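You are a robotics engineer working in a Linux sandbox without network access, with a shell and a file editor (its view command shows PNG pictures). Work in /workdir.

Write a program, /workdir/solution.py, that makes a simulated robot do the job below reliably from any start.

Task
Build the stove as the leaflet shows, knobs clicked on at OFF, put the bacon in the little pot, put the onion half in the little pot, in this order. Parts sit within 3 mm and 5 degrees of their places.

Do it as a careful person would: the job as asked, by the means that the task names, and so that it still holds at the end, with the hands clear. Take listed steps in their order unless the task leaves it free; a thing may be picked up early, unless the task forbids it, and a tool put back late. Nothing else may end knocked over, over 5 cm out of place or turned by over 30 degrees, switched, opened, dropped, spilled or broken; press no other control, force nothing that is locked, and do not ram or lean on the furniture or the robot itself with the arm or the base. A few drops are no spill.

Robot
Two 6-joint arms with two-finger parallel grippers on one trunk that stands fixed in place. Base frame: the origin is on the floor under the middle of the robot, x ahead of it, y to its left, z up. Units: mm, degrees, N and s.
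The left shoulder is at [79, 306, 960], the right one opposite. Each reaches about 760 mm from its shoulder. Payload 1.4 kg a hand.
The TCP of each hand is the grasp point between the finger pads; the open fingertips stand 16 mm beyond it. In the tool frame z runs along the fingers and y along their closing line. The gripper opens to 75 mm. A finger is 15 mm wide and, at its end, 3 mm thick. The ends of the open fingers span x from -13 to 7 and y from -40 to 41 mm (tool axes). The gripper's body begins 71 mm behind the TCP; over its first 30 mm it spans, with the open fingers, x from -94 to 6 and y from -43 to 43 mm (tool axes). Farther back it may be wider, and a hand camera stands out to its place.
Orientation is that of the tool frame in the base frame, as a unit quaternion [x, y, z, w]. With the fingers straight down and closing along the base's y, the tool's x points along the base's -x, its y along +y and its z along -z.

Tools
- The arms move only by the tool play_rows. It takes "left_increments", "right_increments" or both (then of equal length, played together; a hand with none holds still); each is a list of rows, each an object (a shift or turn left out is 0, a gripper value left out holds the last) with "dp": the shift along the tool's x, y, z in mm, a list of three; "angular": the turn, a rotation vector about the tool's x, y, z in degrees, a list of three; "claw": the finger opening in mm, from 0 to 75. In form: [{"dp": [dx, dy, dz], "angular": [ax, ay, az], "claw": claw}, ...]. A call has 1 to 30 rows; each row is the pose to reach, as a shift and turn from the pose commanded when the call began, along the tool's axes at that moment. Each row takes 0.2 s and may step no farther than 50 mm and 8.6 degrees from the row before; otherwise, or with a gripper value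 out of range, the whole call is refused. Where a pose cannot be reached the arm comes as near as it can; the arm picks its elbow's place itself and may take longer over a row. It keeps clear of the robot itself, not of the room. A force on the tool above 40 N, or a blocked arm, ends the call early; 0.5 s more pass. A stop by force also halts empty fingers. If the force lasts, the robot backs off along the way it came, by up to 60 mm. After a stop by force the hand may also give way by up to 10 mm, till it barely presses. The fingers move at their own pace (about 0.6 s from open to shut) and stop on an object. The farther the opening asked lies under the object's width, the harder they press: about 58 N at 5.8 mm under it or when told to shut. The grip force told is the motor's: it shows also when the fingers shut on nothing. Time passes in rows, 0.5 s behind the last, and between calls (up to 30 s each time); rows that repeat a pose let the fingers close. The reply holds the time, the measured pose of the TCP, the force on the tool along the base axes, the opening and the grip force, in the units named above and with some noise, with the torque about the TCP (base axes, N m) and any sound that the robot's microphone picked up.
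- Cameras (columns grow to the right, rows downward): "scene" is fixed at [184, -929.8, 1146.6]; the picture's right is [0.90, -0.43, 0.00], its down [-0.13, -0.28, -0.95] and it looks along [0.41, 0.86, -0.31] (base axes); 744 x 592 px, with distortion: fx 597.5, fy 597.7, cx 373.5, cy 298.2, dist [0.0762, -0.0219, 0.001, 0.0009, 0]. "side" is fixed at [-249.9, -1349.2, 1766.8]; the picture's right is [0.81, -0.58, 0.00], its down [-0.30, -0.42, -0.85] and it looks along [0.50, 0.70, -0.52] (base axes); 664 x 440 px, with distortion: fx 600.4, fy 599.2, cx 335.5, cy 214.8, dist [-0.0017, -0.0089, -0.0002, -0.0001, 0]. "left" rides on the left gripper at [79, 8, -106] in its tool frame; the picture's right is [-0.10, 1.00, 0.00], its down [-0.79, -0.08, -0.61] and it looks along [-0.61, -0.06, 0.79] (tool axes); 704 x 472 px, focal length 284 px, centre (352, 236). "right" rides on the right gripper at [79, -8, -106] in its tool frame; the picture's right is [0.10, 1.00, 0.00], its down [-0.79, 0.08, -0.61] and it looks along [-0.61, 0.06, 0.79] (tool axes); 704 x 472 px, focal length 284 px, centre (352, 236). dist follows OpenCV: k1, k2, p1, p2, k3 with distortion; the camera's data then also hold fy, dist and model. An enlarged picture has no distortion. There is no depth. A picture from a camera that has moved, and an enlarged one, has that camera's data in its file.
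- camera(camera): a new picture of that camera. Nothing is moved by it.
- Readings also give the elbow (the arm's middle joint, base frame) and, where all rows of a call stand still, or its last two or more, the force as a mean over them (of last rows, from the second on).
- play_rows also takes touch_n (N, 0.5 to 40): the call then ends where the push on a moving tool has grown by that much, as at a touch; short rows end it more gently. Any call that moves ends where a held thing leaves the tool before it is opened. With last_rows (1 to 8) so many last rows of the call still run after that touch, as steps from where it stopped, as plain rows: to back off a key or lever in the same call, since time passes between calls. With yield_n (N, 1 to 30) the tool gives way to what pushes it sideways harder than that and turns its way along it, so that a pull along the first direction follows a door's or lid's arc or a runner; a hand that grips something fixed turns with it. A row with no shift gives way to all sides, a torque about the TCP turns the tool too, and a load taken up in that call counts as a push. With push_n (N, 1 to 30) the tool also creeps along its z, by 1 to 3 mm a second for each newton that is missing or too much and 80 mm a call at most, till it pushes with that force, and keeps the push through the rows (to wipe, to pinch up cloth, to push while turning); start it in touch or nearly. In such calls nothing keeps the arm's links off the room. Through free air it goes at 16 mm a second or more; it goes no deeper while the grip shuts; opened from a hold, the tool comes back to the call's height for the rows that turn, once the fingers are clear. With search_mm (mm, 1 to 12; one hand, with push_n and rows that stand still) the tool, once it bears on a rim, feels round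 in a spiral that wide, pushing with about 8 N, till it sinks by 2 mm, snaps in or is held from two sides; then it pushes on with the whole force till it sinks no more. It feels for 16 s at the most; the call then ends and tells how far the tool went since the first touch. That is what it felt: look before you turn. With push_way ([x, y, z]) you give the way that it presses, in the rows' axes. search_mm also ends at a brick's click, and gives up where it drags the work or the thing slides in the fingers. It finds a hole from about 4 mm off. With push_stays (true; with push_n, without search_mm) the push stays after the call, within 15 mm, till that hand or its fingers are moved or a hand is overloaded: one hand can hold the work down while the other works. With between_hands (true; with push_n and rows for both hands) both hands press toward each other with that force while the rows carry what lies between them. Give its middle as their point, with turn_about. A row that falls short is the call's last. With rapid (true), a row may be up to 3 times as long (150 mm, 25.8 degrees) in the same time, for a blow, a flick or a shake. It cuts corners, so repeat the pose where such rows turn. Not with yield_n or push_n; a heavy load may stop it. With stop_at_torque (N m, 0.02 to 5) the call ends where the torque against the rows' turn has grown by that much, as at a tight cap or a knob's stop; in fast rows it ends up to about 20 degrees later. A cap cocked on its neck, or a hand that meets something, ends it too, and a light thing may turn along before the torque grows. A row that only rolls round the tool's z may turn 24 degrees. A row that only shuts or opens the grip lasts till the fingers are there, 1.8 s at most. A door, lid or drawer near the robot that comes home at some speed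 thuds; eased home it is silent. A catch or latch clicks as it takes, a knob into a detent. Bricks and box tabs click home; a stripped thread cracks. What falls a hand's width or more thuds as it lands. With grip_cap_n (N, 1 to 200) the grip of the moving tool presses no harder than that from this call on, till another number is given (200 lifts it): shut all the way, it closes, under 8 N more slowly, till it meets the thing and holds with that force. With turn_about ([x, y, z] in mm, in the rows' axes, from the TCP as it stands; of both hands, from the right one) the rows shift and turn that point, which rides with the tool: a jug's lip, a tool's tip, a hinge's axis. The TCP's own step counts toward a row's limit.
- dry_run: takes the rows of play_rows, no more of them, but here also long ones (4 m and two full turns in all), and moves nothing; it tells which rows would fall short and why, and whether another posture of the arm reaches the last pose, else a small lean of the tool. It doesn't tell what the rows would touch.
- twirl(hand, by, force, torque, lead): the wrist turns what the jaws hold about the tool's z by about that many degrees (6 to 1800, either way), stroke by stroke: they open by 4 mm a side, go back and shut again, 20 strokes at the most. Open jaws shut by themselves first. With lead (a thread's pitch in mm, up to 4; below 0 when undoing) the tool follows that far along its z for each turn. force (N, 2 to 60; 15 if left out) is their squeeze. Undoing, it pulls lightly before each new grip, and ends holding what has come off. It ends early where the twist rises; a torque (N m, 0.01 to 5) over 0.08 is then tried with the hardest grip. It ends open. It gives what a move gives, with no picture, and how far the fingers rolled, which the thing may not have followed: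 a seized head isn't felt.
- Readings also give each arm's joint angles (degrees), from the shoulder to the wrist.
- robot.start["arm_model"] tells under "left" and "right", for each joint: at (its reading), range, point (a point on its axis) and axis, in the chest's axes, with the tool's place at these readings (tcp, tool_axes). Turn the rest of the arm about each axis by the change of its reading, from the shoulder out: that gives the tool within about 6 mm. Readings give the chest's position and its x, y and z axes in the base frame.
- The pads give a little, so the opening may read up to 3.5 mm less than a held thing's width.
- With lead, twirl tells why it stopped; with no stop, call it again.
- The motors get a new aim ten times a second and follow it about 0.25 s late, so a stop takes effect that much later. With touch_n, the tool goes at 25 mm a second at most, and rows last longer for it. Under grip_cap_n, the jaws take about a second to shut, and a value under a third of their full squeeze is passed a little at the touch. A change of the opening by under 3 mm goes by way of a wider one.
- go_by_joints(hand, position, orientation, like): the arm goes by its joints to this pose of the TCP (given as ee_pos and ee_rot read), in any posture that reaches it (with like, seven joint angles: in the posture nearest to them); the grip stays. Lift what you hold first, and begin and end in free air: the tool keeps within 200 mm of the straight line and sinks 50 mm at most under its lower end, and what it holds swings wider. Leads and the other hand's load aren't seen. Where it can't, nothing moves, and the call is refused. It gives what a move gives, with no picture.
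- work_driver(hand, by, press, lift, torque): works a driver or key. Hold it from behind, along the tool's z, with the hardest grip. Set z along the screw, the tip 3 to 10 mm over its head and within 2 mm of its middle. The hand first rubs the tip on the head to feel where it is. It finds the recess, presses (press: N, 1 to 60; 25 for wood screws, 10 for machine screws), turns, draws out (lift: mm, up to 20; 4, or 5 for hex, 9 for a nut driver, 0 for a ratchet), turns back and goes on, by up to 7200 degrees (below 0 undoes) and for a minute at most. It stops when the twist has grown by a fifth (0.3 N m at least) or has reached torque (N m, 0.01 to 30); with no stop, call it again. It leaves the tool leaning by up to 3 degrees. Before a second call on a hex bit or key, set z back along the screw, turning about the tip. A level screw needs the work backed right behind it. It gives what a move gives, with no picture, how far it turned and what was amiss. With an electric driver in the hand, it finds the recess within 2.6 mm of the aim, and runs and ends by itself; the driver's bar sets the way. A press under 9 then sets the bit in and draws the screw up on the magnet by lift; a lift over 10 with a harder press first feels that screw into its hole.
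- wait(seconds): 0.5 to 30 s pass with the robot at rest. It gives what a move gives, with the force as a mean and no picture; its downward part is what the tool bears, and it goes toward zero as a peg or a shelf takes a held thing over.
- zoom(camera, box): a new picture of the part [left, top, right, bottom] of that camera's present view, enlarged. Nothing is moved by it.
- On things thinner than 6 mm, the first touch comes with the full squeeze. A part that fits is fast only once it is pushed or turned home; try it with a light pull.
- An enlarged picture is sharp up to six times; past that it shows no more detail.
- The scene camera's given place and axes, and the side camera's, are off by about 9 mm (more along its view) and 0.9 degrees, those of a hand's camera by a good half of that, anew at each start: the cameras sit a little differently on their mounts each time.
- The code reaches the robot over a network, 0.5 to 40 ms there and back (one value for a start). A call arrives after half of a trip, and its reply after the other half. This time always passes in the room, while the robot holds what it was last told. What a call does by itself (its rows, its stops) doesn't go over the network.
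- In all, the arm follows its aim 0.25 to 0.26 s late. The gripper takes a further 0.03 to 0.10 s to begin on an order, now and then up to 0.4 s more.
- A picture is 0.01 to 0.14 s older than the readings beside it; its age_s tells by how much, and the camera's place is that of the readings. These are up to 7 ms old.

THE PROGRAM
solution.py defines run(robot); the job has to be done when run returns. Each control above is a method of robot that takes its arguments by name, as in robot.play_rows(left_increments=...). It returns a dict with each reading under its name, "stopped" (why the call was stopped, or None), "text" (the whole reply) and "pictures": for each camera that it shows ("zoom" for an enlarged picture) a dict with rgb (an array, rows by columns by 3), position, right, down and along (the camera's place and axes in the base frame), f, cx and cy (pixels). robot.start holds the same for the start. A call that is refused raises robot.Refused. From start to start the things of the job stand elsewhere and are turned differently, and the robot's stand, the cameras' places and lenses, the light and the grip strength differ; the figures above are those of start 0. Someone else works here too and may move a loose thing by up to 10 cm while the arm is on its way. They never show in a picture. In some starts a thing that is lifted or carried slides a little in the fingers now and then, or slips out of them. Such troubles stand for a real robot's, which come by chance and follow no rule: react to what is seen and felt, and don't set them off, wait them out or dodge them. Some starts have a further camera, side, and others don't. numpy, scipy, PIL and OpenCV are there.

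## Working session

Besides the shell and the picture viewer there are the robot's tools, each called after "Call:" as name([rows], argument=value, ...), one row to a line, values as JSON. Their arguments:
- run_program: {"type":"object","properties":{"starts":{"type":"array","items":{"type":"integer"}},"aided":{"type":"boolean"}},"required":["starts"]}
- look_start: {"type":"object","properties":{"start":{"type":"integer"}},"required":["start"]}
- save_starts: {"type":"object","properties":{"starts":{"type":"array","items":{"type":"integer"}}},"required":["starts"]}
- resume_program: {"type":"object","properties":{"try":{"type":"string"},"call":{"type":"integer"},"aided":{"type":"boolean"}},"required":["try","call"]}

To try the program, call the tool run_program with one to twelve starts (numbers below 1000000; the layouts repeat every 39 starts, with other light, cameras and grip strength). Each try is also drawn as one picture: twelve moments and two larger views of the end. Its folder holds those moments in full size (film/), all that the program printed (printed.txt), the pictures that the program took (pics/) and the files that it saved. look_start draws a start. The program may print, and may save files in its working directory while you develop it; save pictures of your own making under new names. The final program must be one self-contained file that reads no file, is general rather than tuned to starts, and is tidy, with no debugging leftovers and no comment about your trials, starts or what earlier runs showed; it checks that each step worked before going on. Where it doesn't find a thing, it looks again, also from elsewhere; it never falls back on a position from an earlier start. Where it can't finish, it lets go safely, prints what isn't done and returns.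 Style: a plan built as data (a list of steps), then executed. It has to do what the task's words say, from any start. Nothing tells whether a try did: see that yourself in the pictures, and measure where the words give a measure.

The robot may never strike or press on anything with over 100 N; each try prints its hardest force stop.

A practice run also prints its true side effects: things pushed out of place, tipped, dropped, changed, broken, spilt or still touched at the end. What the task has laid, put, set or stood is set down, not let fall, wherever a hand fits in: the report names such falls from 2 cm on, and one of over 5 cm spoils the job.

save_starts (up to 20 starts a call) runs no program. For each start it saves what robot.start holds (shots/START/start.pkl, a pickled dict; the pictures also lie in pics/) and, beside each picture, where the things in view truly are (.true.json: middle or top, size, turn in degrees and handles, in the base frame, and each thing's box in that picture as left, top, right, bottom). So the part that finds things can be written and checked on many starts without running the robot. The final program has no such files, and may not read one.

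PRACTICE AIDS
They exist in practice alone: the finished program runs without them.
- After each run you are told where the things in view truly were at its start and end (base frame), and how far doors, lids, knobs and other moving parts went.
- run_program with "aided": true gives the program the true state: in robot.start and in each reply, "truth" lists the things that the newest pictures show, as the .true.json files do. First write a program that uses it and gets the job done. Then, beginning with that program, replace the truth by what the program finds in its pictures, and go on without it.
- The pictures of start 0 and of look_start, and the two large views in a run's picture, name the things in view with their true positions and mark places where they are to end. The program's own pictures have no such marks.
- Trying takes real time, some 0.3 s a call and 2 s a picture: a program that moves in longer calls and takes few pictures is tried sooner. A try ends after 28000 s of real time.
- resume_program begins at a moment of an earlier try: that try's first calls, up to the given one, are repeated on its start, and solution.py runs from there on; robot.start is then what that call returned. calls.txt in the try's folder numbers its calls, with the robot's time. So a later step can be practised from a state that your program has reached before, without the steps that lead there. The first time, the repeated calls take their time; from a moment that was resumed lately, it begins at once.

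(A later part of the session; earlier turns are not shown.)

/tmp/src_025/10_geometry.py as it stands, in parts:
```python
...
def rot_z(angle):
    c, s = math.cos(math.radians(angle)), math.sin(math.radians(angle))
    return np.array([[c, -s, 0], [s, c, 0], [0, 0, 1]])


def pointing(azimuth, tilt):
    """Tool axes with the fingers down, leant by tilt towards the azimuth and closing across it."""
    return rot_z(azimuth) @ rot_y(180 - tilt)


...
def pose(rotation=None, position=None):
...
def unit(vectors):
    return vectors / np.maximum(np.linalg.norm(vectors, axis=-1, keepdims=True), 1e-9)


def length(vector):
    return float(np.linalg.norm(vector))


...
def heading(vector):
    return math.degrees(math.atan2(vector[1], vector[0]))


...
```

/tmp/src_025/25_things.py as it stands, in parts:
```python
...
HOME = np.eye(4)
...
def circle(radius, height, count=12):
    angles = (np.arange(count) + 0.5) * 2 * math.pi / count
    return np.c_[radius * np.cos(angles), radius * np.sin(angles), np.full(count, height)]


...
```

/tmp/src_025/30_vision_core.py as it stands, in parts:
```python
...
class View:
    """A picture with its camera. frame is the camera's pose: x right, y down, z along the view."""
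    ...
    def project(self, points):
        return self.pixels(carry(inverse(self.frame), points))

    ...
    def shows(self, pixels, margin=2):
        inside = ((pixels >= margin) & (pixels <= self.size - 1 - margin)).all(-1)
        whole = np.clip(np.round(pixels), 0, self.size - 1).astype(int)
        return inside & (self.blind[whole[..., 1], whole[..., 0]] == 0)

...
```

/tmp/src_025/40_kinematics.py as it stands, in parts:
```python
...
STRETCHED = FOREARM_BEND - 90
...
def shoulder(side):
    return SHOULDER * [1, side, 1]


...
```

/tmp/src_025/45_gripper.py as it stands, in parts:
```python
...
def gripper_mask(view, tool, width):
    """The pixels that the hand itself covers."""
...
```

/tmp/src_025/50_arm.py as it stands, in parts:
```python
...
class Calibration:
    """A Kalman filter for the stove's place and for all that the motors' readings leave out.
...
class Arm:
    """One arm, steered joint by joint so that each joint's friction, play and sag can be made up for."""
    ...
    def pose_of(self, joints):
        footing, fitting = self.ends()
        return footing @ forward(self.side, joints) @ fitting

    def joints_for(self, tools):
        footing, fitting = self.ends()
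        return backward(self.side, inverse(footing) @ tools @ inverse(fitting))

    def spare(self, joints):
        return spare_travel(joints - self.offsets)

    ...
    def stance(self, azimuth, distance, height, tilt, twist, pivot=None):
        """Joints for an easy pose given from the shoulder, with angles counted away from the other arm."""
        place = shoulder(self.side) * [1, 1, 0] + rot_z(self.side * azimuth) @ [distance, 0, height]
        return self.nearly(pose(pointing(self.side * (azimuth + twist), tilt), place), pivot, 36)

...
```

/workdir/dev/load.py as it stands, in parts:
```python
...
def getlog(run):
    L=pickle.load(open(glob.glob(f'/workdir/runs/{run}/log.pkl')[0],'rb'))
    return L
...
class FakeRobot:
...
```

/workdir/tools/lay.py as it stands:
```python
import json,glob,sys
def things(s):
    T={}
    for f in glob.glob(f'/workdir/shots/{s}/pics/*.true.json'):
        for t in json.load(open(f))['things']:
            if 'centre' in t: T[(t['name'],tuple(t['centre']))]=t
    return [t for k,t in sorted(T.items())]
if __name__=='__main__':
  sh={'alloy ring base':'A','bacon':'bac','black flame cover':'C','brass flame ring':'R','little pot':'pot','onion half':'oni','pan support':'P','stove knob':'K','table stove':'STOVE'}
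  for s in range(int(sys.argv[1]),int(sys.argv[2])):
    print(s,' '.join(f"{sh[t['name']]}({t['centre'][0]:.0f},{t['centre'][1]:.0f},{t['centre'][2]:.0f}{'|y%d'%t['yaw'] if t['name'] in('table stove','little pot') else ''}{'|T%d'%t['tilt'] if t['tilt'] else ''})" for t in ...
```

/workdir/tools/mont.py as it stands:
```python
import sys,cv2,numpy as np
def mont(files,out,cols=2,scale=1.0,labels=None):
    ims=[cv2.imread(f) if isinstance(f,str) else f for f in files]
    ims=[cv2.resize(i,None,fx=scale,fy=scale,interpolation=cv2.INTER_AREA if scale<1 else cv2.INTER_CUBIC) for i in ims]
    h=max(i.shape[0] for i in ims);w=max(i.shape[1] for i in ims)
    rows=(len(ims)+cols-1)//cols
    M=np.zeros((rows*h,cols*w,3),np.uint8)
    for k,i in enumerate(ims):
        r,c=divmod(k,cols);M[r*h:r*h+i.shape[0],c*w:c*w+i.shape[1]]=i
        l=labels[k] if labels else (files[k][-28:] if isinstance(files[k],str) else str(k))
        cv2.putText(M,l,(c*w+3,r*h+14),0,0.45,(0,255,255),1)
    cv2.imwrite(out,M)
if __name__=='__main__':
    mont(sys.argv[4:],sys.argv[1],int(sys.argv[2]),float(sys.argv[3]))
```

```bash
cd /workdir && cat src/20_shapes_core.py src/30_vision_core.py src/35_colours.py; cat dev/debug.py; cat tools/dbg.sh tools/ed.py tools/build.py
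```

```text
# ---------------------------------------------------------------- shapes

class Shape:
    """A rigid thing in its own frame: the edges that a camera sees, and the solids that hide them.

    An edge sample is a row of: point, tangent, the normals of its two faces, the radius by which it
    is rounded, and its weight as a crease (an outline has the weight 1).
    """

    def __init__(self, spacing):
        self.spacing = spacing
        self.edges = np.zeros((0, 14))
        self.cones = []
        self.solids = []

    def add_edges(self, *columns):
        count = len(columns[0])
        parts = [np.broadcast_to(c, (count, 3)) for c in columns[:4]]
        parts += [np.full((count, 1), float(c)) for c in columns[4:]]
        self.edges = np.vstack([self.edges, np.hstack(parts)])

    def line(self, a, b, normal, other, radius=0.0, crease=1.0, spacing=None):
        a, b = np.asarray(a, float), np.asarray(b, float)
        count = max(1, round(length(b - a) / (spacing or self.spacing)))
        points = a + (np.arange(count)[:, None] + 0.5) / count * (b - a)
        self.add_edges(points, unit(b - a), normal, other, radius, crease)

    def lathe(self, profile, at=(0, 0, 0), spacing=None):
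        """A solid of revolution. Its profile is a closed loop of (radius, height, crease weight) that runs
        outward along the underside, up the outside and inward over the top."""
        at, spacing = np.asarray(at, float), spacing or self.spacing
        loop = np.array(profile, float)
        along = np.roll(loop[:, :2], -1, 0) - loop[:, :2]
        normals = unit(along[:, ::-1] * [1, -1])
        for i, (radius, height, crease) in enumerate(loop):
            if radius > 0 and crease >= 0:
                count = 4 * max(3, round(radius * math.pi / 2 / spacing))
                angle = (np.arange(count) + 0.5) * 2 * math.pi / count
                out = np.c_[np.cos(angle), np.sin(angle), np.zeros(count)]
                faces = [n[0] * out + n[1] * UP for n in (normals[i - 1], normals[i])]
                self.add_edges(at + radius * out + height * UP, np.cross(UP, out), *faces, 0.0, crease)
            if normals[i, 0] > 0.3 and length(along[i]) > 0.6 * spacing:
                self.cones.append((at, loop[i, :2], along[i], normals[i], round(length(along[i]) / spacing)))
        low, size = loop[:, 1].min(), np.array([loop[:, 0].max(), np.ptp(loop[:, 1])])
        mask = np.zeros((int(size[1] * 4) + 5, int(size[0] * 4) + 3), np.uint8)
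        cv2.fillPoly(mask, [np.round((loop[:, :2] - [0, low - 0.5]) * 4).astype(np.int32)], 1)
        inside = cv2.distanceTransform(mask, cv2.DIST_L2, 3) > 2.2

        def hides(points, eye):
            rays = unit(eye - points)
            middle, reach = at + (low + size[1] / 2) * UP, math.hypot(size[0], size[1] / 2)
            nearest = ((middle - points) * rays).sum(1)
            half = reach ** 2 - ((middle - points) ** 2).sum(1) + nearest ** 2
            hit = np.flatnonzero((half > 0) & (nearest + reach > 0))
            half = np.sqrt(half[hit])
            first, last = np.maximum(nearest[hit] - half, 0.8), np.maximum(nearest[hit] + half, 0.8)
            steps = first[:, None] + (last - first)[:, None] * np.linspace(0, 1, 48) ** 1.3
            probe = points[hit, None] + rays[hit, None] * steps[..., None] - at
            col = np.minimum(np.hypot(probe[..., 0], probe[..., 1]) * 4 + 0.5, mask.shape[1] - 1)
            row = np.clip((probe[..., 2] - low + 0.5) * 4 + 0.5, 0, mask.shape[0] - 1)
            hidden = np.zeros(len(points), bool)
            hidden[hit] = inside[row.astype(int), col.astype(int)].any(1)
            return hidden

        self.solids.append(hides)
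        return self

    def prism(self, outline, low, high, frame=np.eye(4), radius=0.0, crease=1.0, foot=True):
        """A convex outline (counter-clockwise, in the frame's x and y) drawn out from low to high."""
        outline = np.array(outline, float)
        sides = unit((np.roll(outline, -1, 0) - outline)[:, ::-1] * [1, -1])
        before = np.roll(sides, 1, 0)
        core = outline - radius * (sides + before) / (1 + (sides * before).sum(1, keepdims=True))
        rotation = frame[:3, :3]
        normals, axis = np.c_[sides, np.zeros(len(sides))] @ rotation.T, rotation[:, 2]
        bottom, top = (carry(frame, np.c_[core, np.full(len(core), z)]) for z in (low + radius, high - radius))
        for i in range(len(core)):
            self.line(bottom[i], top[i], normals[i - 1], normals[i], radius, crease)
            self.line(top[i - 1], top[i], normals[i - 1], axis, radius, crease)
            if foot:
                self.line(bottom[i - 1], bottom[i], normals[i - 1], -axis, radius, crease)
        planes = np.vstack([normals, axis, -axis])
        offsets = (planes * np.vstack([top, top[0], bottom[0]])).sum(1) + 0.6 * radius - 0.3
        self.solids.append(convex_solid(planes, offsets))
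        return self

    def box(self, x, y, z, **more):
        return self.prism([(x[0], y[0]), (x[1], y[0]), (x[1], y[1]), (x[0], y[1])], *z, **more)

    def hides(self, points, eye):
        hidden = np.zeros(len(points), bool)
        for solid in self.solids:
            hidden |= solid(points, eye)
        return hidden

    def contour(self, eye):
        """Points, tangents and weights of the edges in sight from the eye, and for outlines the way out."""
        e = self.edges
        sight = unit(eye - e[:, :3])
        less, more = np.sort([(e[:, 6:9] * sight).sum(1), (e[:, 9:12] * sight).sum(1)], 0)
        between, across = unit(e[:, 6:9] + e[:, 9:12]), np.cross(e[:, 3:6], sight)
        weights = np.where(less > 0, e[:, 13] * np.minimum(more / 0.55, 1) ** 2, more > 0)
        weights *= np.minimum(1.3 * np.linalg.norm(across, axis=1), 1)
        across = unit(across) * np.sign((across * between).sum(1, keepdims=True))
        outline = less[:, None] <= 0
        points = e[:, :3] + e[:, 12:13] * np.where(outline, across, between)
        rows = [np.c_[points, e[:, 3:6], across * outline, weights]]
        for at, start, along, normal, count in self.cones:
            x, y, z = eye - at
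            cosine = (start[0] - normal[1] * (z - start[1]) / normal[0]) / max(math.hypot(x, y), 1e-6)
            if abs(cosine) < 1:
                steps = start + (np.arange(count)[:, None] + 0.5) / count * along
                for side in (-1, 1):
                    angle = math.atan2(y, x) + side * math.acos(cosine)
                    basis = np.array([[math.cos(angle), math.sin(angle), 0], UP])
                    rest = np.r_[unit(along) @ basis, normal @ basis, 1.0]
                    rows.append(np.c_[at + steps @ basis, np.tile(rest, (count, 1))])
        rows = np.vstack(rows)
        rows = rows[rows[:, 9] > 0]
        return rows[~self.hides(rows[:, :3], eye)]


def convex_solid(planes, offsets):
    """The test whether the solid planes @ p <= offsets lies between points and an eye."""
    def hides(points, eye):
        room = offsets - points @ planes.T
        rate = (eye - points) @ planes.T
        meet = room / np.where(np.abs(rate) < 1e-9, 1e-9, rate)
        enters = np.where(rate < 0, meet, 0.0).max(1).clip(0)
        leaves = np.where(rate >= 0, meet, 1.0).min(1).clip(None, 1)
        return enters < leaves
    return hides


# ---------------------------------------------------------------- fitting shapes to pictures

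class View:
    """A picture with its camera. frame is the camera's pose: x right, y down, z along the view."""

    def __init__(self, picture, frame=None, blind=None):
        self.rgb = np.ascontiguousarray(picture["rgb"])
        self.f, self.centre = picture["f"], np.array([picture["cx"], picture["cy"]])
        if picture.get("dist") is not None:
            lens = np.array([[self.f, 0, picture["cx"]], [0, picture.get("fy", self.f), picture["cy"]], [0, 0, 1]])
            ideal = np.array([[self.f, 0, picture["cx"]], [0, self.f, picture["cy"]], [0, 0, 1]])
            self.rgb = cv2.undistort(self.rgb, lens, np.asarray(picture["dist"], float), None, ideal)
        self.frame = camera_frame(picture) if frame is None else frame
        self.size = np.array(self.rgb.shape[1::-1])
        self.blind = np.zeros(self.rgb.shape[:2], np.uint8) if blind is None else blind
        self.tones = np.log(self.rgb.astype(np.float32) + DARKNESS) @ TONE_AXES
        self.blurred, self.colours = {}, None

    def pixels(self, points):
        """Pixels of points that are given in the camera's own axes."""
        return points[..., :2] / np.maximum(points[..., 2:], 1.0) * self.f + self.centre - HALF_PIXEL

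    def project(self, points):
        return self.pixels(carry(inverse(self.frame), points))

    def rays(self, pixels):
        flat = (np.asarray(pixels, float) - self.centre + HALF_PIXEL) / self.f
        return np.concatenate([flat, np.ones_like(flat[..., :1])], -1) @ self.frame[:3, :3].T

    def on_level(self, pixels, height):
        rays = self.rays(pixels)
        return self.frame[:3, 3] + rays * (height - self.frame[2, 3]) / np.minimum(rays[..., 2:], -1e-3)

    def shows(self, pixels, margin=2):
        inside = ((pixels >= margin) & (pixels <= self.size - 1 - margin)).all(-1)
        whole = np.clip(np.round(pixels), 0, self.size - 1).astype(int)
        return inside & (self.blind[whole[..., 1], whole[..., 0]] == 0)

    def smooth(self, sigma):
        sigma = round(2 * sigma) / 2
        if sigma not in self.blurred:
            self.blurred[sigma] = cv2.GaussianBlur(self.rgb.astype(np.float32) + DARKNESS, (0, 0), max(sigma, 0.5))
        return self.blurred[sigma]

    def contour(self, bodies, others=()):
        """The visible edges of bodies, a list of (shape, pose), in the base frame."""
        eye, rows = self.frame[:3, 3], []
        for i, (shape, frame) in enumerate(bodies):
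            part = shape.contour(carry(inverse(frame), eye))
            part[:, :9] = (part[:, :9].reshape(-1, 3) @ frame[:3, :3].T).reshape(-1, 9)
            part[:, :3] += frame[:3, 3]
            local = carry(inverse(self.frame), part[:, :3])
            part = part[(local[:, 2] > 20) & self.shows(self.pixels(local))]
            for other, place in [*bodies[:i], *bodies[i + 1:], *others]:
                back = inverse(place)
                part = part[~other.hides(carry(back, part[:, :3]), carry(back, eye))]
            rows.append(part)
        return np.vstack(rows)

    def edge_geometry(self, rows):
        """For contour rows: pixels, unit normals there, and pixels along the normal for each mm of shift."""
        local = carry(inverse(self.frame), rows[:, :3])
        sheet = np.cross(local, rows[:, 3:6] @ self.frame[:3, :3])
        sheet /= np.maximum(np.linalg.norm(sheet[:, :2], axis=1, keepdims=True), 1e-9)
        rate = (sheet * self.f / local[:, 2:]) @ self.frame[:3, :3].T
        flip = np.where((rate * rows[:, 6:9]).sum(1, keepdims=True) < 0, -1.0, 1.0)
        return self.pixels(local), sheet[:, :2] * flip, rate * flip

    def edge_strength(self, pixels, normals, step, count):
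        """How much the picture changes across the normals, at count steps to either side."""
        line = pixels[:, None] + normals[:, None] * step * np.arange(-count - 1, count + 2)[:, None]
        aside = normals[:, None, ::-1] * [1, -1] * step * 1.5
        image = self.smooth(0.7 * step)
        samples = [cv2.remap(image, (line + k * aside).astype(np.float32), None, cv2.INTER_LINEAR,
                             borderMode=cv2.BORDER_REPLICATE) for k in (-1, 0, 1)]
        mean = sum(samples) / 3
        level = 0.75 * maximum_filter(mean, (1, 9, 1))[:, 1:-1]
        across = np.linalg.norm((mean[:, 2:] - mean[:, :-2]) / level @ TONE_AXES, axis=2)
        along = np.linalg.norm((samples[2] - samples[0])[:, 1:-1] / level @ TONE_AXES, axis=2) / 1.5
        return np.maximum(across - along, 0) * self.shows(line[:, 1:-1], 1)

    def edge_peaks(self, pixels, normals, step, count):
        """Offsets (px) of the edges near each sample, and how far each is to be believed (0 to 1)."""
        g = self.edge_strength(pixels, normals, step, count + 2)
        left, mid, right = g[:, 1:-3], g[:, 2:-2], g[:, 3:-1]
        peak = (mid > left) & (mid >= right) & (left > 0) & (right > 0)
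        fine = np.clip(0.5 * (left - right) / np.minimum(left - 2 * mid + right, -1e-6), -0.5, 0.5)
        sharp = np.maximum(mid - 0.6 * np.minimum(g[:, :-4], g[:, 4:]), 0)
        belief = peak * sharp ** 2 / (sharp ** 2 + FAINT_EDGE ** 2) * (0.6 + 0.4 * np.minimum(sharp / 0.4, 1))
        return (np.arange(-count, count + 1) + fine) * step, belief


TONE_AXES = np.array([[0.58, 1.2, 0.7], [0.58, 0.0, -1.4], [0.58, -1.2, 0.7]], np.float32)
DARKNESS, FAINT_EDGE = 14, 0.045
HALF_PIXEL = 0.5


def camera_frame(picture):
    axes = np.array([picture["right"], picture["down"], picture["along"]]).T
    return pose(Rotation.from_matrix(axes).as_matrix(), picture["position"])


def spread(mm, degrees):
    """Covariance of a step from its standard deviations (numbers, or one for each axis)."""
    return np.diag(np.r_[np.broadcast_to(mm, 3), np.broadcast_to(degrees, 3)] ** 2.0)


Fit = namedtuple("Fit", "frame score count covariance")


def refine(views, bodies, frame, prior, others=(), reach=3.0, start=None):
    """Move a group of bodies, given as (shape, pose in the group), from frame onto the edges in the views.

    prior is the covariance of the step from frame; reach (mm) is how far off the edges may lie.
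    """
    current = frame if start is None else start
    stiffness = np.linalg.inv(prior)
    widths = [reach * 0.5 ** k for k in range(8) if reach * 0.5 ** k > 0.3] + [0.25]
    for width in widths:
        placed = [(shape, current @ inner) for shape, inner in bodies]
        found = []
        for view in views:
            rows = view.contour(placed, others)
            if len(rows) < 8:
                continue
            pixels, normals, rate = view.edge_geometry(rows)
            scale = np.median(np.linalg.norm(rate, axis=1))
            sigma = max(width * scale, 0.7)
            step = max(1.0, min(sigma / 2, 0.5 * scale))
            offsets, belief = view.edge_peaks(pixels, normals, step, int(3 * sigma / step) + 2)
            jacobian = np.c_[rate, np.radians(np.cross(rows[:, :3] - current[:3, 3], rate))]
            found.append((jacobian / sigma, offsets / sigma, belief, rows[:, 9]))
        if not found:
            return Fit(frame, 0.0, 0, prior)
        gone, step = difference(current, frame), np.zeros(6)
        for _ in range(6):
            normal, pull, matched = stiffness.copy(), -stiffness @ gone, 0.0
            for jacobian, offsets, belief, weights in found:
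                near = belief * np.exp(-0.5 * (offsets - (jacobian @ step)[:, None]) ** 2)
                total = near.sum(1)
                trust = weights * total / (total + 0.25) * SAMPLE_WORTH
                normal += (jacobian.T * trust) @ jacobian
                pull += jacobian.T @ (trust * (near * offsets).sum(1) / (total + 1e-9))
                matched += weights @ near.max(1)
            step = np.linalg.solve(normal, pull)
        current = nudged(current, step)
    count = sum(weights.sum() for *_, weights in found)
    return Fit(current, matched / max(count, 40), count, np.linalg.inv(normal))


SAMPLE_WORTH = 0.5


def edge_field(tones):
    """For each pixel, a vector at twice the angle of the edge there; it is 1 long at a clear edge."""
    gx, gy = (cv2.Sobel(cv2.GaussianBlur(tones, (0, 0), 0.6), cv2.CV_32F, *d, scale=0.25) for d in ((1, 0), (0, 1)))
    xx, yy, xy = (gx * gx).sum(2), (gy * gy).sum(2), (gx * gy).sum(2)
    return np.dstack([xx - yy, 2 * xy]) / (xx + yy + 0.15 ** 2)[..., None]


def slide(view, bodies, frames, reach, others=(), grain=1.0, keep=3):
    """Try each of the frames at all shifts across the view within reach (mm); give the best as (score, frame)."""
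    middle = carry(inverse(view.frame), frames[0][:3, 3])
    scale = view.f / max(middle[2], 40.0)
    cell = max(1.0, grain * scale)
    size = np.round(view.size / cell).astype(int)
    seen = cv2.resize((view.blind == 0).astype(np.float32), tuple(size), interpolation=cv2.INTER_AREA) > 0.99
    field = edge_field(cv2.resize(view.tones, tuple(size), interpolation=cv2.INTER_AREA)) * seen[..., None]
    far = int(reach * scale / cell) + 1
    field = cv2.copyMakeBorder(field.astype(np.float32), far, far, far, far, cv2.BORDER_CONSTANT)
    windows = np.lib.stride_tricks.sliding_window_view(field, (2 * far + 1, 2 * far + 1), (0, 1))
    grid = np.mgrid[-far:far + 1, -far:far + 1]
    penalty = 0.06 * (grid ** 2).sum(0) / far ** 2
    results = []
    for frame in frames:
        rows = view.contour([(shape, frame @ inner) for shape, inner in bodies], others)
        if len(rows) < 8:
            continue
        pixels, normals, _ = view.edge_geometry(rows)
        col, row = np.clip((pixels + 0.5) * size / view.size, 0, size - 1).astype(int).T
        wanted = np.c_[normals[:, 0] ** 2 - normals[:, 1] ** 2, 2 * normals[:, 0] * normals[:, 1]] * rows[:, 9:]
        scores = np.tensordot(wanted.astype(np.float32), windows[row, col], 2) / (rows[:, 9].sum() + 10) - penalty
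        tops = np.argwhere(scores >= cv2.dilate(scores, np.ones((5, 5))))
        for top in sorted(tops, key=lambda t: -scores[tuple(t)])[:keep]:
            local = carry(inverse(view.frame), frame[:3, 3])
            moved = local + np.r_[(top[::-1] - far) * cell * local[2] / view.f, 0]
            results.append((scores[tuple(top)], pose(frame[:3, :3], carry(view.frame, moved))))
    return sorted(results, key=lambda result: -result[0])[:keep]


# ---------------------------------------------------------------- telling things by their colours

# Tones (brightness, warmth, pinkness) less those of the wood round about, with their spreads.
COLOURS = {
    "board": ((0.1, -0.02, -0.014), (0.35, 0.11, 0.018)),
    "table": ((-0.1, 0.02, 0.014), (0.35, 0.11, 0.018)),
    "black": ((-1.25, -0.45, 0.065), (0.4, 0.12, 0.03)),
    "grey": ((-0.1, -0.4, 0.045), (0.35, 0.1, 0.03)),
    "white": ((0.8, -0.42, 0.04), (0.3, 0.1, 0.035)),
    "cream": ((0.2, -0.2, -0.03), (0.4, 0.08, 0.025)),
    "brass": ((-0.45, 0.52, -0.22), (0.45, 0.2, 0.07)),
    "red": ((-0.6, 0.2, 0.25), (0.45, 0.2, 0.09)),
    "brown": ((-1.0, -0.2, 0.125), (0.35, 0.11, 0.03)),
}
PLAIN_WOOD, WOOD_SPREAD = np.float32([8.5, 0.5, -0.09]), np.float32([0.7, 0.085, 0.035])


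def colour_maps(view):
    """For each colour, how surely each pixel has it, whatever the light and the camera's cast."""
    if view.colours is None:
        tones = cv2.GaussianBlur(view.tones, (0, 0), 1)
        small, wood = tones[::8, ::8], PLAIN_WOOD.copy()
        wood[1] = np.clip(np.percentile(small[..., 1], 88), 0.35, 0.75)
        for _ in range(3):
            share = np.exp(-0.5 * (((small - wood) / WOOD_SPREAD) ** 2).sum(2, keepdims=True)) + 1e-9
            wood = (small * share).sum((0, 1)) / share.sum()
        near = cv2.GaussianBlur(np.dstack([small * share, share]), (0, 0), view.f / 45) + 0.02 * np.r_[wood, 1]
        tones = tones - cv2.resize((near[..., :3] / near[..., 3:]).astype(np.float32), tuple(view.size))
        odds = {name: (1 + (((tones - np.float32(mean)) / np.float32(width)) ** 2).sum(2) / 8) ** -6
                for name, (mean, width) in COLOURS.items()}
        total = sum(odds.values()) + 0.002
        view.colours = {name: value / total for name, value in odds.items()}
    return view.colours


def colour_match(views, probes, origins, yaws):
    """How well the views bear out a thing, from 0 to 1, by yaw and by the rows and columns of its origins.

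    probes lists (points, colours); colours that begin with "not" are to be absent.
    """
    match = np.ones((len(yaws), *origins.shape[:2]))
    for points, colours in probes:
        sums = np.zeros((*match.shape, 2))
        for view in views:
            free = np.float32(view.blind == 0)
            share = sum(colour_maps(view)[name] for name in colours.split() if name != "not")
            image = np.dstack([free * (1 - share if colours.startswith("not") else share), free])
            local = carry(inverse(view.frame), origins).astype(np.float32)[:, :, None]
            nearness = np.minimum((300 / np.linalg.norm(local, axis=3)) ** 3, 1.5)
            for total, yaw in zip(sums, yaws):
                pixels = view.pixels(local + np.float32(points @ rot_z(yaw).T @ view.frame[:3, :3]))
                samples = cv2.remap(image, np.float32(pixels).reshape(len(origins), -1, 2), None, cv2.INTER_NEAREST)
                total += samples.reshape(pixels.shape).mean(2) * nearness
        match *= (sums[..., 0] + 0.003) / (sums[..., 1] + 0.03)
    return match


def floor_grid(low, high, step):
    """Points of a grid between two corners, as rows by columns by (x, y)."""
    return np.dstack(np.meshgrid(*[np.arange(a, b, step) for a, b in zip(low, high)], indexing="ij"))


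def outline_match(views, outline, origins, yaws):
    """How well the views bear out a level outline, given by its corners, in the same form as colour_match."""
    step = origins[1, 0, 0] - origins[0, 0, 0]
    size = int(np.abs(outline[:, :2]).max() / step * 1.2)
    corner = origins[0, 0, :2] - size * step
    grid = floor_grid(corner, origins[-1, -1, :2] + (size + 0.5) * step, step)
    grid = np.dstack([grid, np.full(grid.shape[:2], origins[0, 0, 2] + outline[0, 2])])
    sums = np.zeros((*grid.shape[:2], 3), np.float32)
    for view in views:
        pixels = view.project(grid)
        seen = cv2.erode(np.uint8(view.shows(pixels)), np.ones((5, 5)))
        field = edge_field(cv2.remap(cv2.GaussianBlur(view.tones, (0, 0), 1), np.float32(pixels), None, cv2.INTER_LINEAR))
        nearness = np.minimum((350 / np.linalg.norm(grid - view.frame[:3, 3], axis=2)) ** 3, 1)
        sums += np.dstack([field, np.ones_like(seen)]) * (seen * nearness)[..., None]
    field = cv2.GaussianBlur(sums[..., :2] / (sums[..., 2:] + 0.3), (0, 0), 0.7)
    matches = []
    for yaw in yaws:
        pattern, corners = np.zeros((2 * size + 1, 2 * size + 1, 2), np.float32), outline @ rot_z(yaw).T
        for ends in zip(corners, np.roll(corners, 1, 0)):
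            angle = -2 * math.radians(heading(ends[1] - ends[0]))
            cv2.line(pattern, *(np.round(np.array(ends)[:, 1::-1] / step).astype(int) + size),
                     (math.cos(angle), math.sin(angle)))
        matches.append(cv2.matchTemplate(field, pattern, cv2.TM_CCORR) / (pattern ** 2).sum())
    return np.array(matches)


def likely_places(matches, origins, yaws, keep):
    """The best few (match, pose) for a thing, from its matches on a grid of origins."""
    tops = np.argwhere(matches >= maximum_filter(matches, (3, 7, 7), mode=("wrap", "nearest", "nearest")))
    tops = tops[np.argsort(-matches[tuple(tops.T)])[:keep]]
    return [(matches[k, i, j], pose(rot_z(yaws[k]), origins[i, j])) for k, i, j in tops]
import pickle,time
np.set_printoptions(precision=2,suppress=True,linewidth=200)
DBG=dict(follow=[],looks=[],notes=[])
def debug_follow(arm,motors,ways,path,push):
    DBG['follow'].append(dict(h=arm.hand,want=motors,ways=ways,got=arm.motors.copy(),order=arm.order.copy(),path=np.array(path),held=arm.held.kind.name if arm.held else None,grip=arm.grip,push=push,trim=arm.trim.copy(),clock=arm.reply['clock'],force=arm.reply[arm.hand+'_wrist_force']))
def debug_look(arm,view,picture,reply):
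    view.truth=reply.get('truth')
    view.index=len(DBG['looks'])
    DBG['looks'].append(dict(h=arm.hand,pic={k:(v if k!='rgb' else cv2.imencode('.png',v)[1]) for k,v in picture.items()},angles=view.angles,frame=view.frame.copy(),width=arm.width,mount=arm.mount,tool=arm.tool,truth=view.truth))
def debug_save(robot,**more):
    pickle.dump(dict({k:v for k,v in DBG.items() if k!='file'},start=robot.start,**more),open('log.pkl','wb'))
def debug_note(*what):
    def fmt(x):
        if isinstance(x,(float,np.floating)): return '%.2f'%x
        if isinstance(x,(list,tuple)): return '('+' '.join(fmt(y) for y in x)+')'
        return str(x)
    line=' '.join(fmt(x) for x in what); DBG['notes'].append(line)
    if DBG.get('echo'): print(line)
    if DBG.get('file'): DBG['file'].write(line+'\n'); DBG['file'].flush()
def debug_play(arm,reply):
    extra=[l for l in reply['text'].splitlines() if not l.startswith(('clock','left_','right_','chest ','left joints','right joints','stops so far','truth'))]
    if reply['stopped'] or extra: debug_note('   REPLY',reply['stopped'],extra,[k for k in reply if not k.startswith(('clock','left','right','chest ','text','stopped','pictures','truth'))])
def debug_start(robot):
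    DBG['file']=open('dbg.txt','w'); DBG['t0']=time.time(); DBG['fits']=[]; return Spy(robot)
def debug_fit(what,view,kind,fit,expected,others,axes=None):
    d=difference(fit.frame,expected)
    if axes is not None: d=np.kron(np.eye(2),axes[:3,:3]).T@d
    debug_note('  ',what,'#%d'%view.index,kind.name,fit.score,int(fit.count),d,'lean',lean_of(fit.frame),'z',fit.frame[2,3])
    if what=='check' and getattr(view,'truth',None): debug_truth(view.truth,kind,fit,expected,axes)
    if 'fits' in DBG: DBG['fits'].append(dict(what=what,i=view.index,kind=KINDS_BY_NAME(kind),frame=fit.frame,expected=expected,view=view.frame.copy(),score=fit.score,others=[(SHAPE_INDEX(s),f) for s,f in others]))
ALLK=[KNOB,BASE,RING,COVER,SUPPORT,POT,ONION,BACON,BACON_ON_SIDE,BACON_ON_END]
def KINDS_BY_NAME(kind): return [k is kind for k in ALLK].index(True)
def SHAPE_INDEX(shape): return ([k.shape is shape for k in ALLK]+[shape is STOVE,True]).index(True)
class Spy:
    def __init__(s,robot): s.r=robot; s.start=robot.start; s.Refused=robot.Refused; DBG['calls']=[]
    def __getattr__(s,name):
        def call(**kw):
            rep=getattr(s.r,name)(**kw); DBG['calls'].append((name,kw,{k:v for k,v in rep.items() if k!='pictures'})); return rep
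        return call
TRUE_NAMES={'alloy base':'alloy ring base','black cover':'black flame cover','brass ring':'brass flame ring','knob':'stove knob'}
def debug_truth(T,kind,fit,expected,stove):
    try:
        if isinstance(T,dict): T=T.get('things',T)
        st=[t for t in T if t['name']=='table stove'][0]; S=pose(rot_z(st['yaw']),(*st['centre'][:2],792))
        if stove is None: return
        want=inverse(stove)@expected
        c=[(carry(inverse(S),t['centre'])-want[:3,3],t) for t in T if t['name']==TRUE_NAMES.get(kind.name,kind.name)]
        d,t=min(c,key=lambda p:length(p[0][:2]))
        debug_note('      TRUE',kind.name,d[:2],'z',t['centre'][2],'yaw',float(wrap(t['yaw']-st['yaw']-yaw_of(want),kind.period or 1)),'tilt',t['tilt'])
    except Exception as e: debug_note('      no truth',repr(e))
_run=run
def run(robot):
    try: _run(robot)
    finally: debug_save(robot)
#!/bin/bash
# dbg.sh RUN from-regex [n]
sed 's/  */ /g; s/\[ /[/g' /workdir/runs/$1/dbg.txt | awk -v p="$2" '$0~p{f=1} f' | head -${3:-40} | cut -c1-${4:-170}
def sub(p,*pairs):
    p='/workdir/src/'+p; s=open(p).read()
    for a,b in pairs:
        if isinstance(a,tuple):
            i=s.index(a[0]); j=s.index(a[1],i) if a[1] else len(s); s=s[:i]+b+s[j:]
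        else:
            assert s.count(a)==1,(p,a,s.count(a)); s=s.replace(a,b)
    open(p,'w').write(s)
import glob,sys
final='final' in sys.argv
extra=[a for a in sys.argv[1:] if a.endswith('.py')]
text=''.join(open(f).read() for f in sorted(glob.glob('/workdir/src/*.py')))
if final: text=''.join(l for l in text.splitlines(True) if not l.rstrip().endswith('#DBG')).rstrip()+'\n'
else: text+='\n\n'+open('/workdir/dev/debug.py').read()+''.join('\n\n'+open(f).read() for f in extra)
open('/workdir/solution.py','w').write(text); compile(text,'solution.py','exec'); print(len(text.splitlines()),'lines')
```

```bash
cd /workdir && cat dev/load.py; python tools/lay.py 0 2; ls runs | tail -8; ls runs/025* | head -20; ls dev tools
```

```text
import glob,sys,pickle,time
sys.path[:0]=['/workdir/tools','/workdir/dev']
for _f in sorted(glob.glob('/workdir/src/*.py')):
    exec(compile(open(_f).read(),_f,'exec'))
np.set_printoptions(precision=2,suppress=True,linewidth=200)
from mont import mont
def draw(view,bodies,others=(),img=None,col=(0,255,0),k=1,r=1):
    im=cv2.resize(view.rgb[...,::-1],None,fx=k,fy=k,interpolation=cv2.INTER_CUBIC) if img is None else img
    rows=view.contour(bodies,others)
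    for p in view.project(rows[:,:3]): cv2.circle(im,tuple(np.round(((p+.5)*k-.5)*16).astype(int)),int(16*r),col,-1,cv2.LINE_AA,4)
    return im
def crop(view,im,frame,rad,k=1,out=460):
    c=carry(inverse(view.frame),frame[:3,3]); p=view.pixels(c)*k; s=rad*view.f/c[2]*k
    M=np.array([[out/2/s,0,out/2-p[0]*out/2/s],[0,out/2/s,out/2-p[1]*out/2/s]])
    return cv2.warpAffine(im,M,(out,out),flags=cv2.INTER_AREA if s>out/2 else cv2.INTER_CUBIC)
exec(open('/workdir/dev/debug.py').read())
def getlog(run):
    L=pickle.load(open(glob.glob(f'/workdir/runs/{run}/log.pkl')[0],'rb'))
    return L
def logview(L,i):
    l=L['looks'][i]; p=dict(l['pic'],rgb=cv2.imdecode(l['pic']['rgb'],1)); v=View(p,l['frame']); v.blind=gripper_mask(v,l['frame']@inverse(l['mount']),l['width']); v.angles=l['angles']; v.index=i; v.l=l; return v
class FakeRobot:
    def __init__(s,start): s.start=start
NAMES={'alloy ring base':BASE,'bacon':BACON,'black flame cover':COVER,'brass flame ring':RING,'little pot':POT,'onion half':ONION,'pan support':SUPPORT,'stove knob':KNOB}
def truth(s):
    from lay import things
    return things(s%39)
def survey_views(s,calibrated=True):
    L=getlog(f'009_start{s}'); cal=Calibration(); arms={h:Arm(FakeRobot(L['start']),h,cal) for h in SIDES}
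    if calibrated:
        cal.state=L['state'].copy(); cal.covariance=L['cov'].copy(); cal.errors(1)[3]=0; cal.errors(-1)[3]=0
    V=[]
    for i,l in enumerate(L['looks']):
        v=logview(L,i); v.arm=arms[l['h']]; v.arm.place(v); V.append(v)
    return cal,arms,V
def replay_survey(run,n=14):
    """calibrate on the first n looks of a log; gives scene, views"""
    L=getlog(run); cal=Calibration(); arms={h:Arm(FakeRobot(L['start']),h,cal) for h in SIDES}; V=[]
    for i,l in enumerate(L['looks'][:n]):
        v=logview(L,i); v.arm=arms[l['h']]; v.arm.place(v); V.append(v)
    sc=Scene(cal); found=[(find_stove(v),v) for v in V[:4]]
    fit,v=max(found,key=lambda p:(p[0].score-.3)*p[0].count); cal.put_stove(fit.frame); cal.absorb(v,fit)
    for i in (4,5,6,0,1,2,3,11,12,13,7,8,9,10):
        v=V[i]; cal.moved(v.arm.side,math.inf); v.arm.place(v); f=fit_stove(sc,v)
        if f.score>.5: cal.absorb(v,f)
    for s in (1,-1): cal.moved(s,math.inf)
    for v in V: v.arm.place(v)
    return sc,V
0 A(466,210,749) A(485,305,758) bac(417,-318,758|T14) C(498,-145,756) C(605,-153,756) R(456,82,746) R(465,-63,746) pot(693,-379,776|y139|T10) oni(541,-363,763) P(478,448,774) P(670,448,774) K(449,-246,762) K(525,-262,762) STOVE(632,75,775|y-88)
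1 A(326,353,755|T13) A(373,138,749) bac(351,-269,762) C(562,-98,756) C(616,-178,756) R(360,16,746) R(580,355,755) pot(573,-289,777|y-2) oni(441,-330,760|T20) P(364,513,774) P(552,474,774) K(318,-197,753) K(482,-164,762) STOVE(535,125,775|y-90)
024_start5
025_start0
025_start1
025_start16
025_start2
025_start5
025_start6
026_start2
runs/025_start0:
calls.txt
dbg.txt
film
film.png
log.pkl
pics
printed.txt
solution.py

runs/025_start1:
calls.txt
dbg.txt
film
film.png
log.pkl
pics
printed.txt
solution.py

dev:
__pycache__
armerr.pkl
ba.py
debug.py
exp.py
finger.pkl
kin.py
load.py
par1.pkl
par2.pkl
par3.pkl
shapes0.py
t2.py
t_arm.py
t_ba.py
t_ba2.py
t_ba3.py
t_bac.py
t_band.py
t_bias.py
t_block.py
t_board.py
t_cal2.py
t_cand.py
t_check.py
t_col.py
t_col2.py
t_dry.py
t_find.py
t_fing.py
t_fit.py
t_fits.py
t_follow.py
t_gamma.py
t_hand.py
t_inhand.py
t_j3.py
t_lead.py
t_nom.py
t_plan.py
t_pot.py
t_pot2.py
t_pot3.py
t_reg.py
t_reg2.py
t_show.py
t_still.py
t_survey.py
t_sv.py
t_trans.py
t_x.py
t_yaw.py
x_dry.py
x_fine.py
x_probe.py
x_survey.py

tools:
acc.py
build.py
dbg.sh
ed.py
land.py
lay.py
mont.py
plot.py
stat.py
```

```bash
cd /workdir && cat > dev/t_view.py <<'E'
exec(open('/workdir/dev/load.py').read())
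L=getlog('025_start0'); cal=Calibration(); arm=Arm(FakeRobot(L['start']),'right',cal)
pic=L['start']['pictures']['right']; view=View(pic,arm.mount); view.blind=gripper_mask(view,HOME,75.)
def rate(joints,P):
    tool=arm.pose_of(joints); view.frame=tool@arm.mount
    ring=P+circle(40,0)
    px=view.project(ring); eye=view.frame[:3,3]
    return view.shows(px).mean(), math.degrees(math.acos(unit(eye-P)[2])), length(eye-P)
for P in ([660,-7,870],[660,100,870],[600,0,870],[520,0,870]):
    P=np.array(P,float)
    way=(P-shoulder(-1))[:2]; print('P',P,length(way))
    for twist in (0,35,-35):
        az,d=-heading(way)-twist/5,max(length(way),235)
        j=arm.stance(az,d,P[2]-25+140,5,twist,P-[0,0,25]); print(' now',twist,np.round(rate(j,P),2),arm.spare(j).round(1))
        best=[]
        for tilt in range(0,61,5):
            for dd in range(200,640,20):
                for h in range(960,1260,20):
                    place=shoulder(-1)*[1,1,0]+rot_z(-az)@[dd,0,h]
                    j=arm.joints_for(pose(pointing(-(az+twist),tilt),place))
                    if arm.spare(j)>2 and j[2]>STRETCHED+33:
                        r=rate(j,P)
                        if r[0]>.95: best.append((r[1]+r[2]/50,r,tilt,dd,h))
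        best.sort(key=lambda b:b[0]); print('  best',[ (np.round(b[1],1),b[2:]) for b in best[:2]])
E
export OMP_NUM_THREADS=1 OPENBLAS_NUM_THREADS=1; time python dev/t_view.py
```

```text
P [660.  -7. 870.] 667.7192523808191
 now 0 [  1.    60.51 247.38] 7.9
  best [(array([  1. ,  51.7, 338.2]), (45, 540, 1060)), (array([  1. ,  52.3, 310.1]), (45, 560, 1040))]
 now 35 [  0.92  63.19 273.27] 10.1
  best [(array([  1. ,  51.5, 478.1]), (50, 440, 1160)), (array([  1. ,  52. , 451.5]), (50, 460, 1140))]
 now -35 [  0.92  62.65 276.47] 10.1
  best [(array([  1. ,  52.5, 423.8]), (50, 480, 1120)), (array([  1. ,  53.3, 398. ]), (50, 500, 1100))]
P [660. 100. 870.] 721.1102550927978
 now 0 [  0.    84.82 296.96] 0.0
  best [(array([  1. ,  53.4, 398.5]), (50, 540, 1100)), (array([  1. ,  52.8, 426.5]), (50, 520, 1120))]
 now 35 [  0.    85.92 313.2 ] 0.0
  best [(array([  1. ,  56.5, 444.6]), (55, 500, 1120)), (array([  1. ,  55. , 519.1]), (50, 440, 1160))]
 now -35 [  0.    85.82 312.26] 0.0
  best [(array([  1. ,  54.8, 516.8]), (50, 440, 1160)), (array([  1. ,  55.5, 490.5]), (50, 460, 1140))]
P [600.   0. 870.] 617.73780845922
 now 0 [  1.    54.18 245.18] 11.2
  best [(array([  1. ,  46.6, 293.4]), (40, 540, 1040)), (array([  1. ,  46.4, 321.6]), (40, 520, 1060))]
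 now 35 [  0.92  56.89 268.4 ] 11.2
  best [(array([  1. ,  48.8, 409.3]), (45, 460, 1120)), (array([  1. ,  49.3, 383.1]), (45, 480, 1100))]
 now -35 [  0.92  56.52 271.44] 11.2
  best [(array([  1. ,  48.7, 408.5]), (45, 460, 1120)), (array([  1. ,  49.2, 382.6]), (45, 480, 1100))]
P [520.   0. 870.] 549.1812087098392
 now 0 [  1.    44.59 242.2 ] 11.3
  best [(array([  1. ,  40.3, 279.9]), (35, 500, 1040)), (array([  1. ,  40.8, 270.6]), (30, 500, 1020))]
 now 35 [  0.92  47.99 262.1 ] 11.0
  best [(array([  1. ,  45.7, 317.4]), (40, 480, 1060)), (array([  1. ,  45.2, 342.9]), (40, 460, 1080))]
 now -35 [  0.92  47.91 264.93] 11.0
  best [(array([  1. ,  45.2, 343.2]), (40, 460, 1080)), (array([  1. ,  44.8, 368.7]), (40, 440, 1100))]
real	0m7.397s
user	0m7.217s
sys	0m0.104s
```

```bash
cd /workdir && cat dev/t_check.py; cat dev/t_lead.py; cat tools/acc.py | head -30; grep -n "TROUBLE" runs/025_*/dbg.txt | cut -c1-170
```

```text
exec(open('/workdir/dev/load.py').read())
SH=[k.shape for k in ALLK]+[STOVE,BOARD]
rows=[]
for run in sys.argv[1:]:
    L=getlog(run); prev=None
    for f in L['fits']:
        k=ALLK[f['kind']]
        if f['what']!='check' or k.name in FOOD: continue
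        n=n+1 if prev==f['i']-1 else 0; prev=f['i']
        S=[fr for j,fr in f['others'] if j==10][0]; T=L['looks'][f['i']]['truth']
        if not T: continue
        T=T.get('things',T) if isinstance(T,dict) else T
        st=[t for t in T if t['name']=='table stove'][0]; ST=pose(rot_z(st['yaw']),(*st['centre'][:2],792))
        c=[(carry(S@inverse(ST),t['centre']),t) for t in T if t['name']==TRUE_NAMES.get(k.name,k.name) and 'centre' in t]
        true,t=min(c,key=lambda p:length((p[0]-f['expected'][:3,3])[:2]))
        eye=f['view'][:3,3]; mid=carry(f['frame'],UP*k.height/2); way=mid-eye; A=rot_z(heading(way)).T
        dz=f['frame'][2,3]-f['expected'][2,3]; flat=mid-way*dz/way[2]
        rows.append((k.name,n,np.degrees(np.arcsin(-unit(way)[2])),length(way),*(A@(mid-true))[:2],dz,*(A@(flat-true))[:2],f['score']))
for name in sorted({r[0] for r in rows}):
    for n in (0,1):
        R=np.array([r[2:] for r in rows if r[0]==name and min(r[1],1)==n])
        if len(R): print('%-12s'%name,n,len(R),'mean',R.mean(0).round(1),'sd',R.std(0).round(1)[2:7])
for r in rows:
    if r[1]: print('%-12s'%r[0],r[1],np.round(r[2:],1))
exec(open('/workdir/dev/load.py').read())
out=[]
for run in [r.split('/')[-1] for r in sorted(glob.glob('/workdir/runs/02[2345]_*'))]:
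    try: L=getlog(run)
    except Exception: continue
    cmd={}
    for n,(name,kw,rep) in enumerate(L['calls']):
        if name=='go_by_joints': h=kw['hand']; cmd[h]=pose(Rotation.from_quat(kw['orientation']).as_matrix(),kw['position']); continue
        if name!='play_rows': continue
        h='left' if 'left_increments' in kw else 'right'; rows=kw[h+'_increments']
        got=pose(Rotation.from_quat(rep[h+'_ee_rot']).as_matrix(),rep[h+'_ee_pos'])
        k=len(rows)-1
        if rep['stopped']: k=int(re.search(r'row (\d+)',rep['stopped']).group(1))-1
        c=cmd[h]@pose(turn(rows[k]['angular']),rows[k]['dp']); d=difference(c,got)
        if not rep['stopped'] or 'blocked' in rep['stopped']: out.append((length(d[:3]),length(d[3:]),bool(rep['stopped']),run,n,d,rep[h+'_wrist_force']))
        cmd[h]=got if rep['stopped'] else c
for o in sorted(out,key=lambda o:-o[0])[:22]: print('%.1f %.1f'%o[:2],*o[2:])
print('by angle')
for o in sorted(out,key=lambda o:-o[1])[:8]: print('%.1f %.1f'%o[:2],*o[2:])
print('blocked')
for o in out:
    if o[2]: print('%.1f %.1f'%o[:2],*o[2:])
import re,glob,sys,numpy as np,collections
D=collections.defaultdict(list)
for f in sorted(sum([glob.glob(f'/workdir/runs/{p}/dbg.txt') for p in sys.argv[1:]],[])):
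    prev=None; n=0
    for l in open(f):
        if l.startswith('STEP'): n=0
        if ' check #' in l:
            m=re.search(r'#(\d+) (\D+) (\S+) (\d+) \[(.*?)\]',l); prev=(m.group(2),float(m.group(3)),np.array(m.group(5).split(),float),m.group(1)); n+=1
        elif 'TRUE' in l and prev and prev[1]>.45:
            m=re.search(r'\[(.*?)\] z (\S+) yaw (\S+)',l); t=np.array(m.group(1).split(),float)
            D[prev[0],min(n,2)].append(np.r_[prev[2][:2]-t,prev[2][5]-float(m.group(3)),t,prev[2][2]])
for k in sorted(D):
    a=np.array(D[k]); print(k,len(a),'err mean',a[:,:3].mean(0).round(2),'sd',a[:,:3].std(0).round(2),'max',np.abs(a[:,:3]).max(0).round(1),'true rms',np.sqrt((a[:,3:5]**2).sum(1).mean()).round(2),'z',a[:,5].mean().round(2),a[:,5].std().round(2))
runs/025_start0/dbg.txt:100:TROUBLE the right arm did not get there: stopped in row 2 (right hand): the arm was blocked; the commanded pose is now the measured one
runs/025_start0/dbg.txt:186:TROUBLE the fingers did not close on the brass ring
runs/025_start0/dbg.txt:192:TROUBLE the brass ring is not where it was
runs/025_start0/dbg.txt:378:TROUBLE the little pot does not sit right
runs/025_start0/dbg.txt:402:TROUBLE the little pot does not sit right
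runs/025_start0/dbg.txt:438:TROUBLE the bacon does not sit right
runs/025_start0/dbg.txt:443:TROUBLE the bacon cannot be carried to its place from where it seems to be
runs/025_start0/dbg.txt:452:TROUBLE the bacon cannot be carried to its place from where it seems to be
runs/025_start0/dbg.txt:459:TROUBLE the bacon cannot be carried to its place from where it seems to be
runs/025_start0/dbg.txt:466:TROUBLE the bacon cannot be carried to its place from where it seems to be
runs/025_start0/dbg.txt:473:TROUBLE the bacon cannot be carried to its place from where it seems to be
runs/025_start0/dbg.txt:480:TROUBLE the bacon cannot be carried to its place from where it seems to be
runs/025_start0/dbg.txt:487:TROUBLE the bacon cannot be carried to its place from where it seems to be
runs/025_start0/dbg.txt:494:TROUBLE the bacon cannot be carried to its place from where it seems to be
runs/025_start1/dbg.txt:134:TROUBLE the brass ring is not where it was
runs/025_start16/dbg.txt:75:TROUBLE the fingers did not get round the knob
runs/025_start16/dbg.txt:84:TROUBLE the fingers did not get round the knob
runs/025_start16/dbg.txt:96:TROUBLE no hold on the knob was found
runs/025_start2/dbg.txt:68:TROUBLE the knob cannot be carried to its place from where it seems to be
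runs/025_start2/dbg.txt:76:TROUBLE the knob cannot be carried to its place from where it seems to be
runs/025_start2/dbg.txt:83:TROUBLE the knob cannot be carried to its place from where it seems to be
runs/025_start2/dbg.txt:90:TROUBLE the knob cannot be carried to its place from where it seems to be
runs/025_start2/dbg.txt:97:TROUBLE the knob cannot be carried to its place from where it seems to be
runs/025_start2/dbg.txt:104:TROUBLE the knob cannot be carried to its place from where it seems to be
runs/025_start2/dbg.txt:111:TROUBLE the knob cannot be carried to its place from where it seems to be
runs/025_start2/dbg.txt:118:TROUBLE the knob cannot be carried to its place from where it seems to be
runs/025_start2/dbg.txt:125:TROUBLE the knob cannot be carried to its place from where it seems to be
runs/025_start5/dbg.txt:215:TROUBLE the fingers did not get round the little pot
runs/025_start6/dbg.txt:68:TROUBLE the knob did not click
runs/025_start6/dbg.txt:195:TROUBLE the black cover does not sit right
runs/025_start6/dbg.txt:249:TROUBLE the right arm did not get there: stopped in row 23 (right hand): the arm was blocked; the commanded pose is now the measured one
runs/025_start6/dbg.txt:263:TROUBLE the right arm did not get there: stopped in row 14 (right hand): the held thing left the tool; the commanded pose is now the measured 
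```

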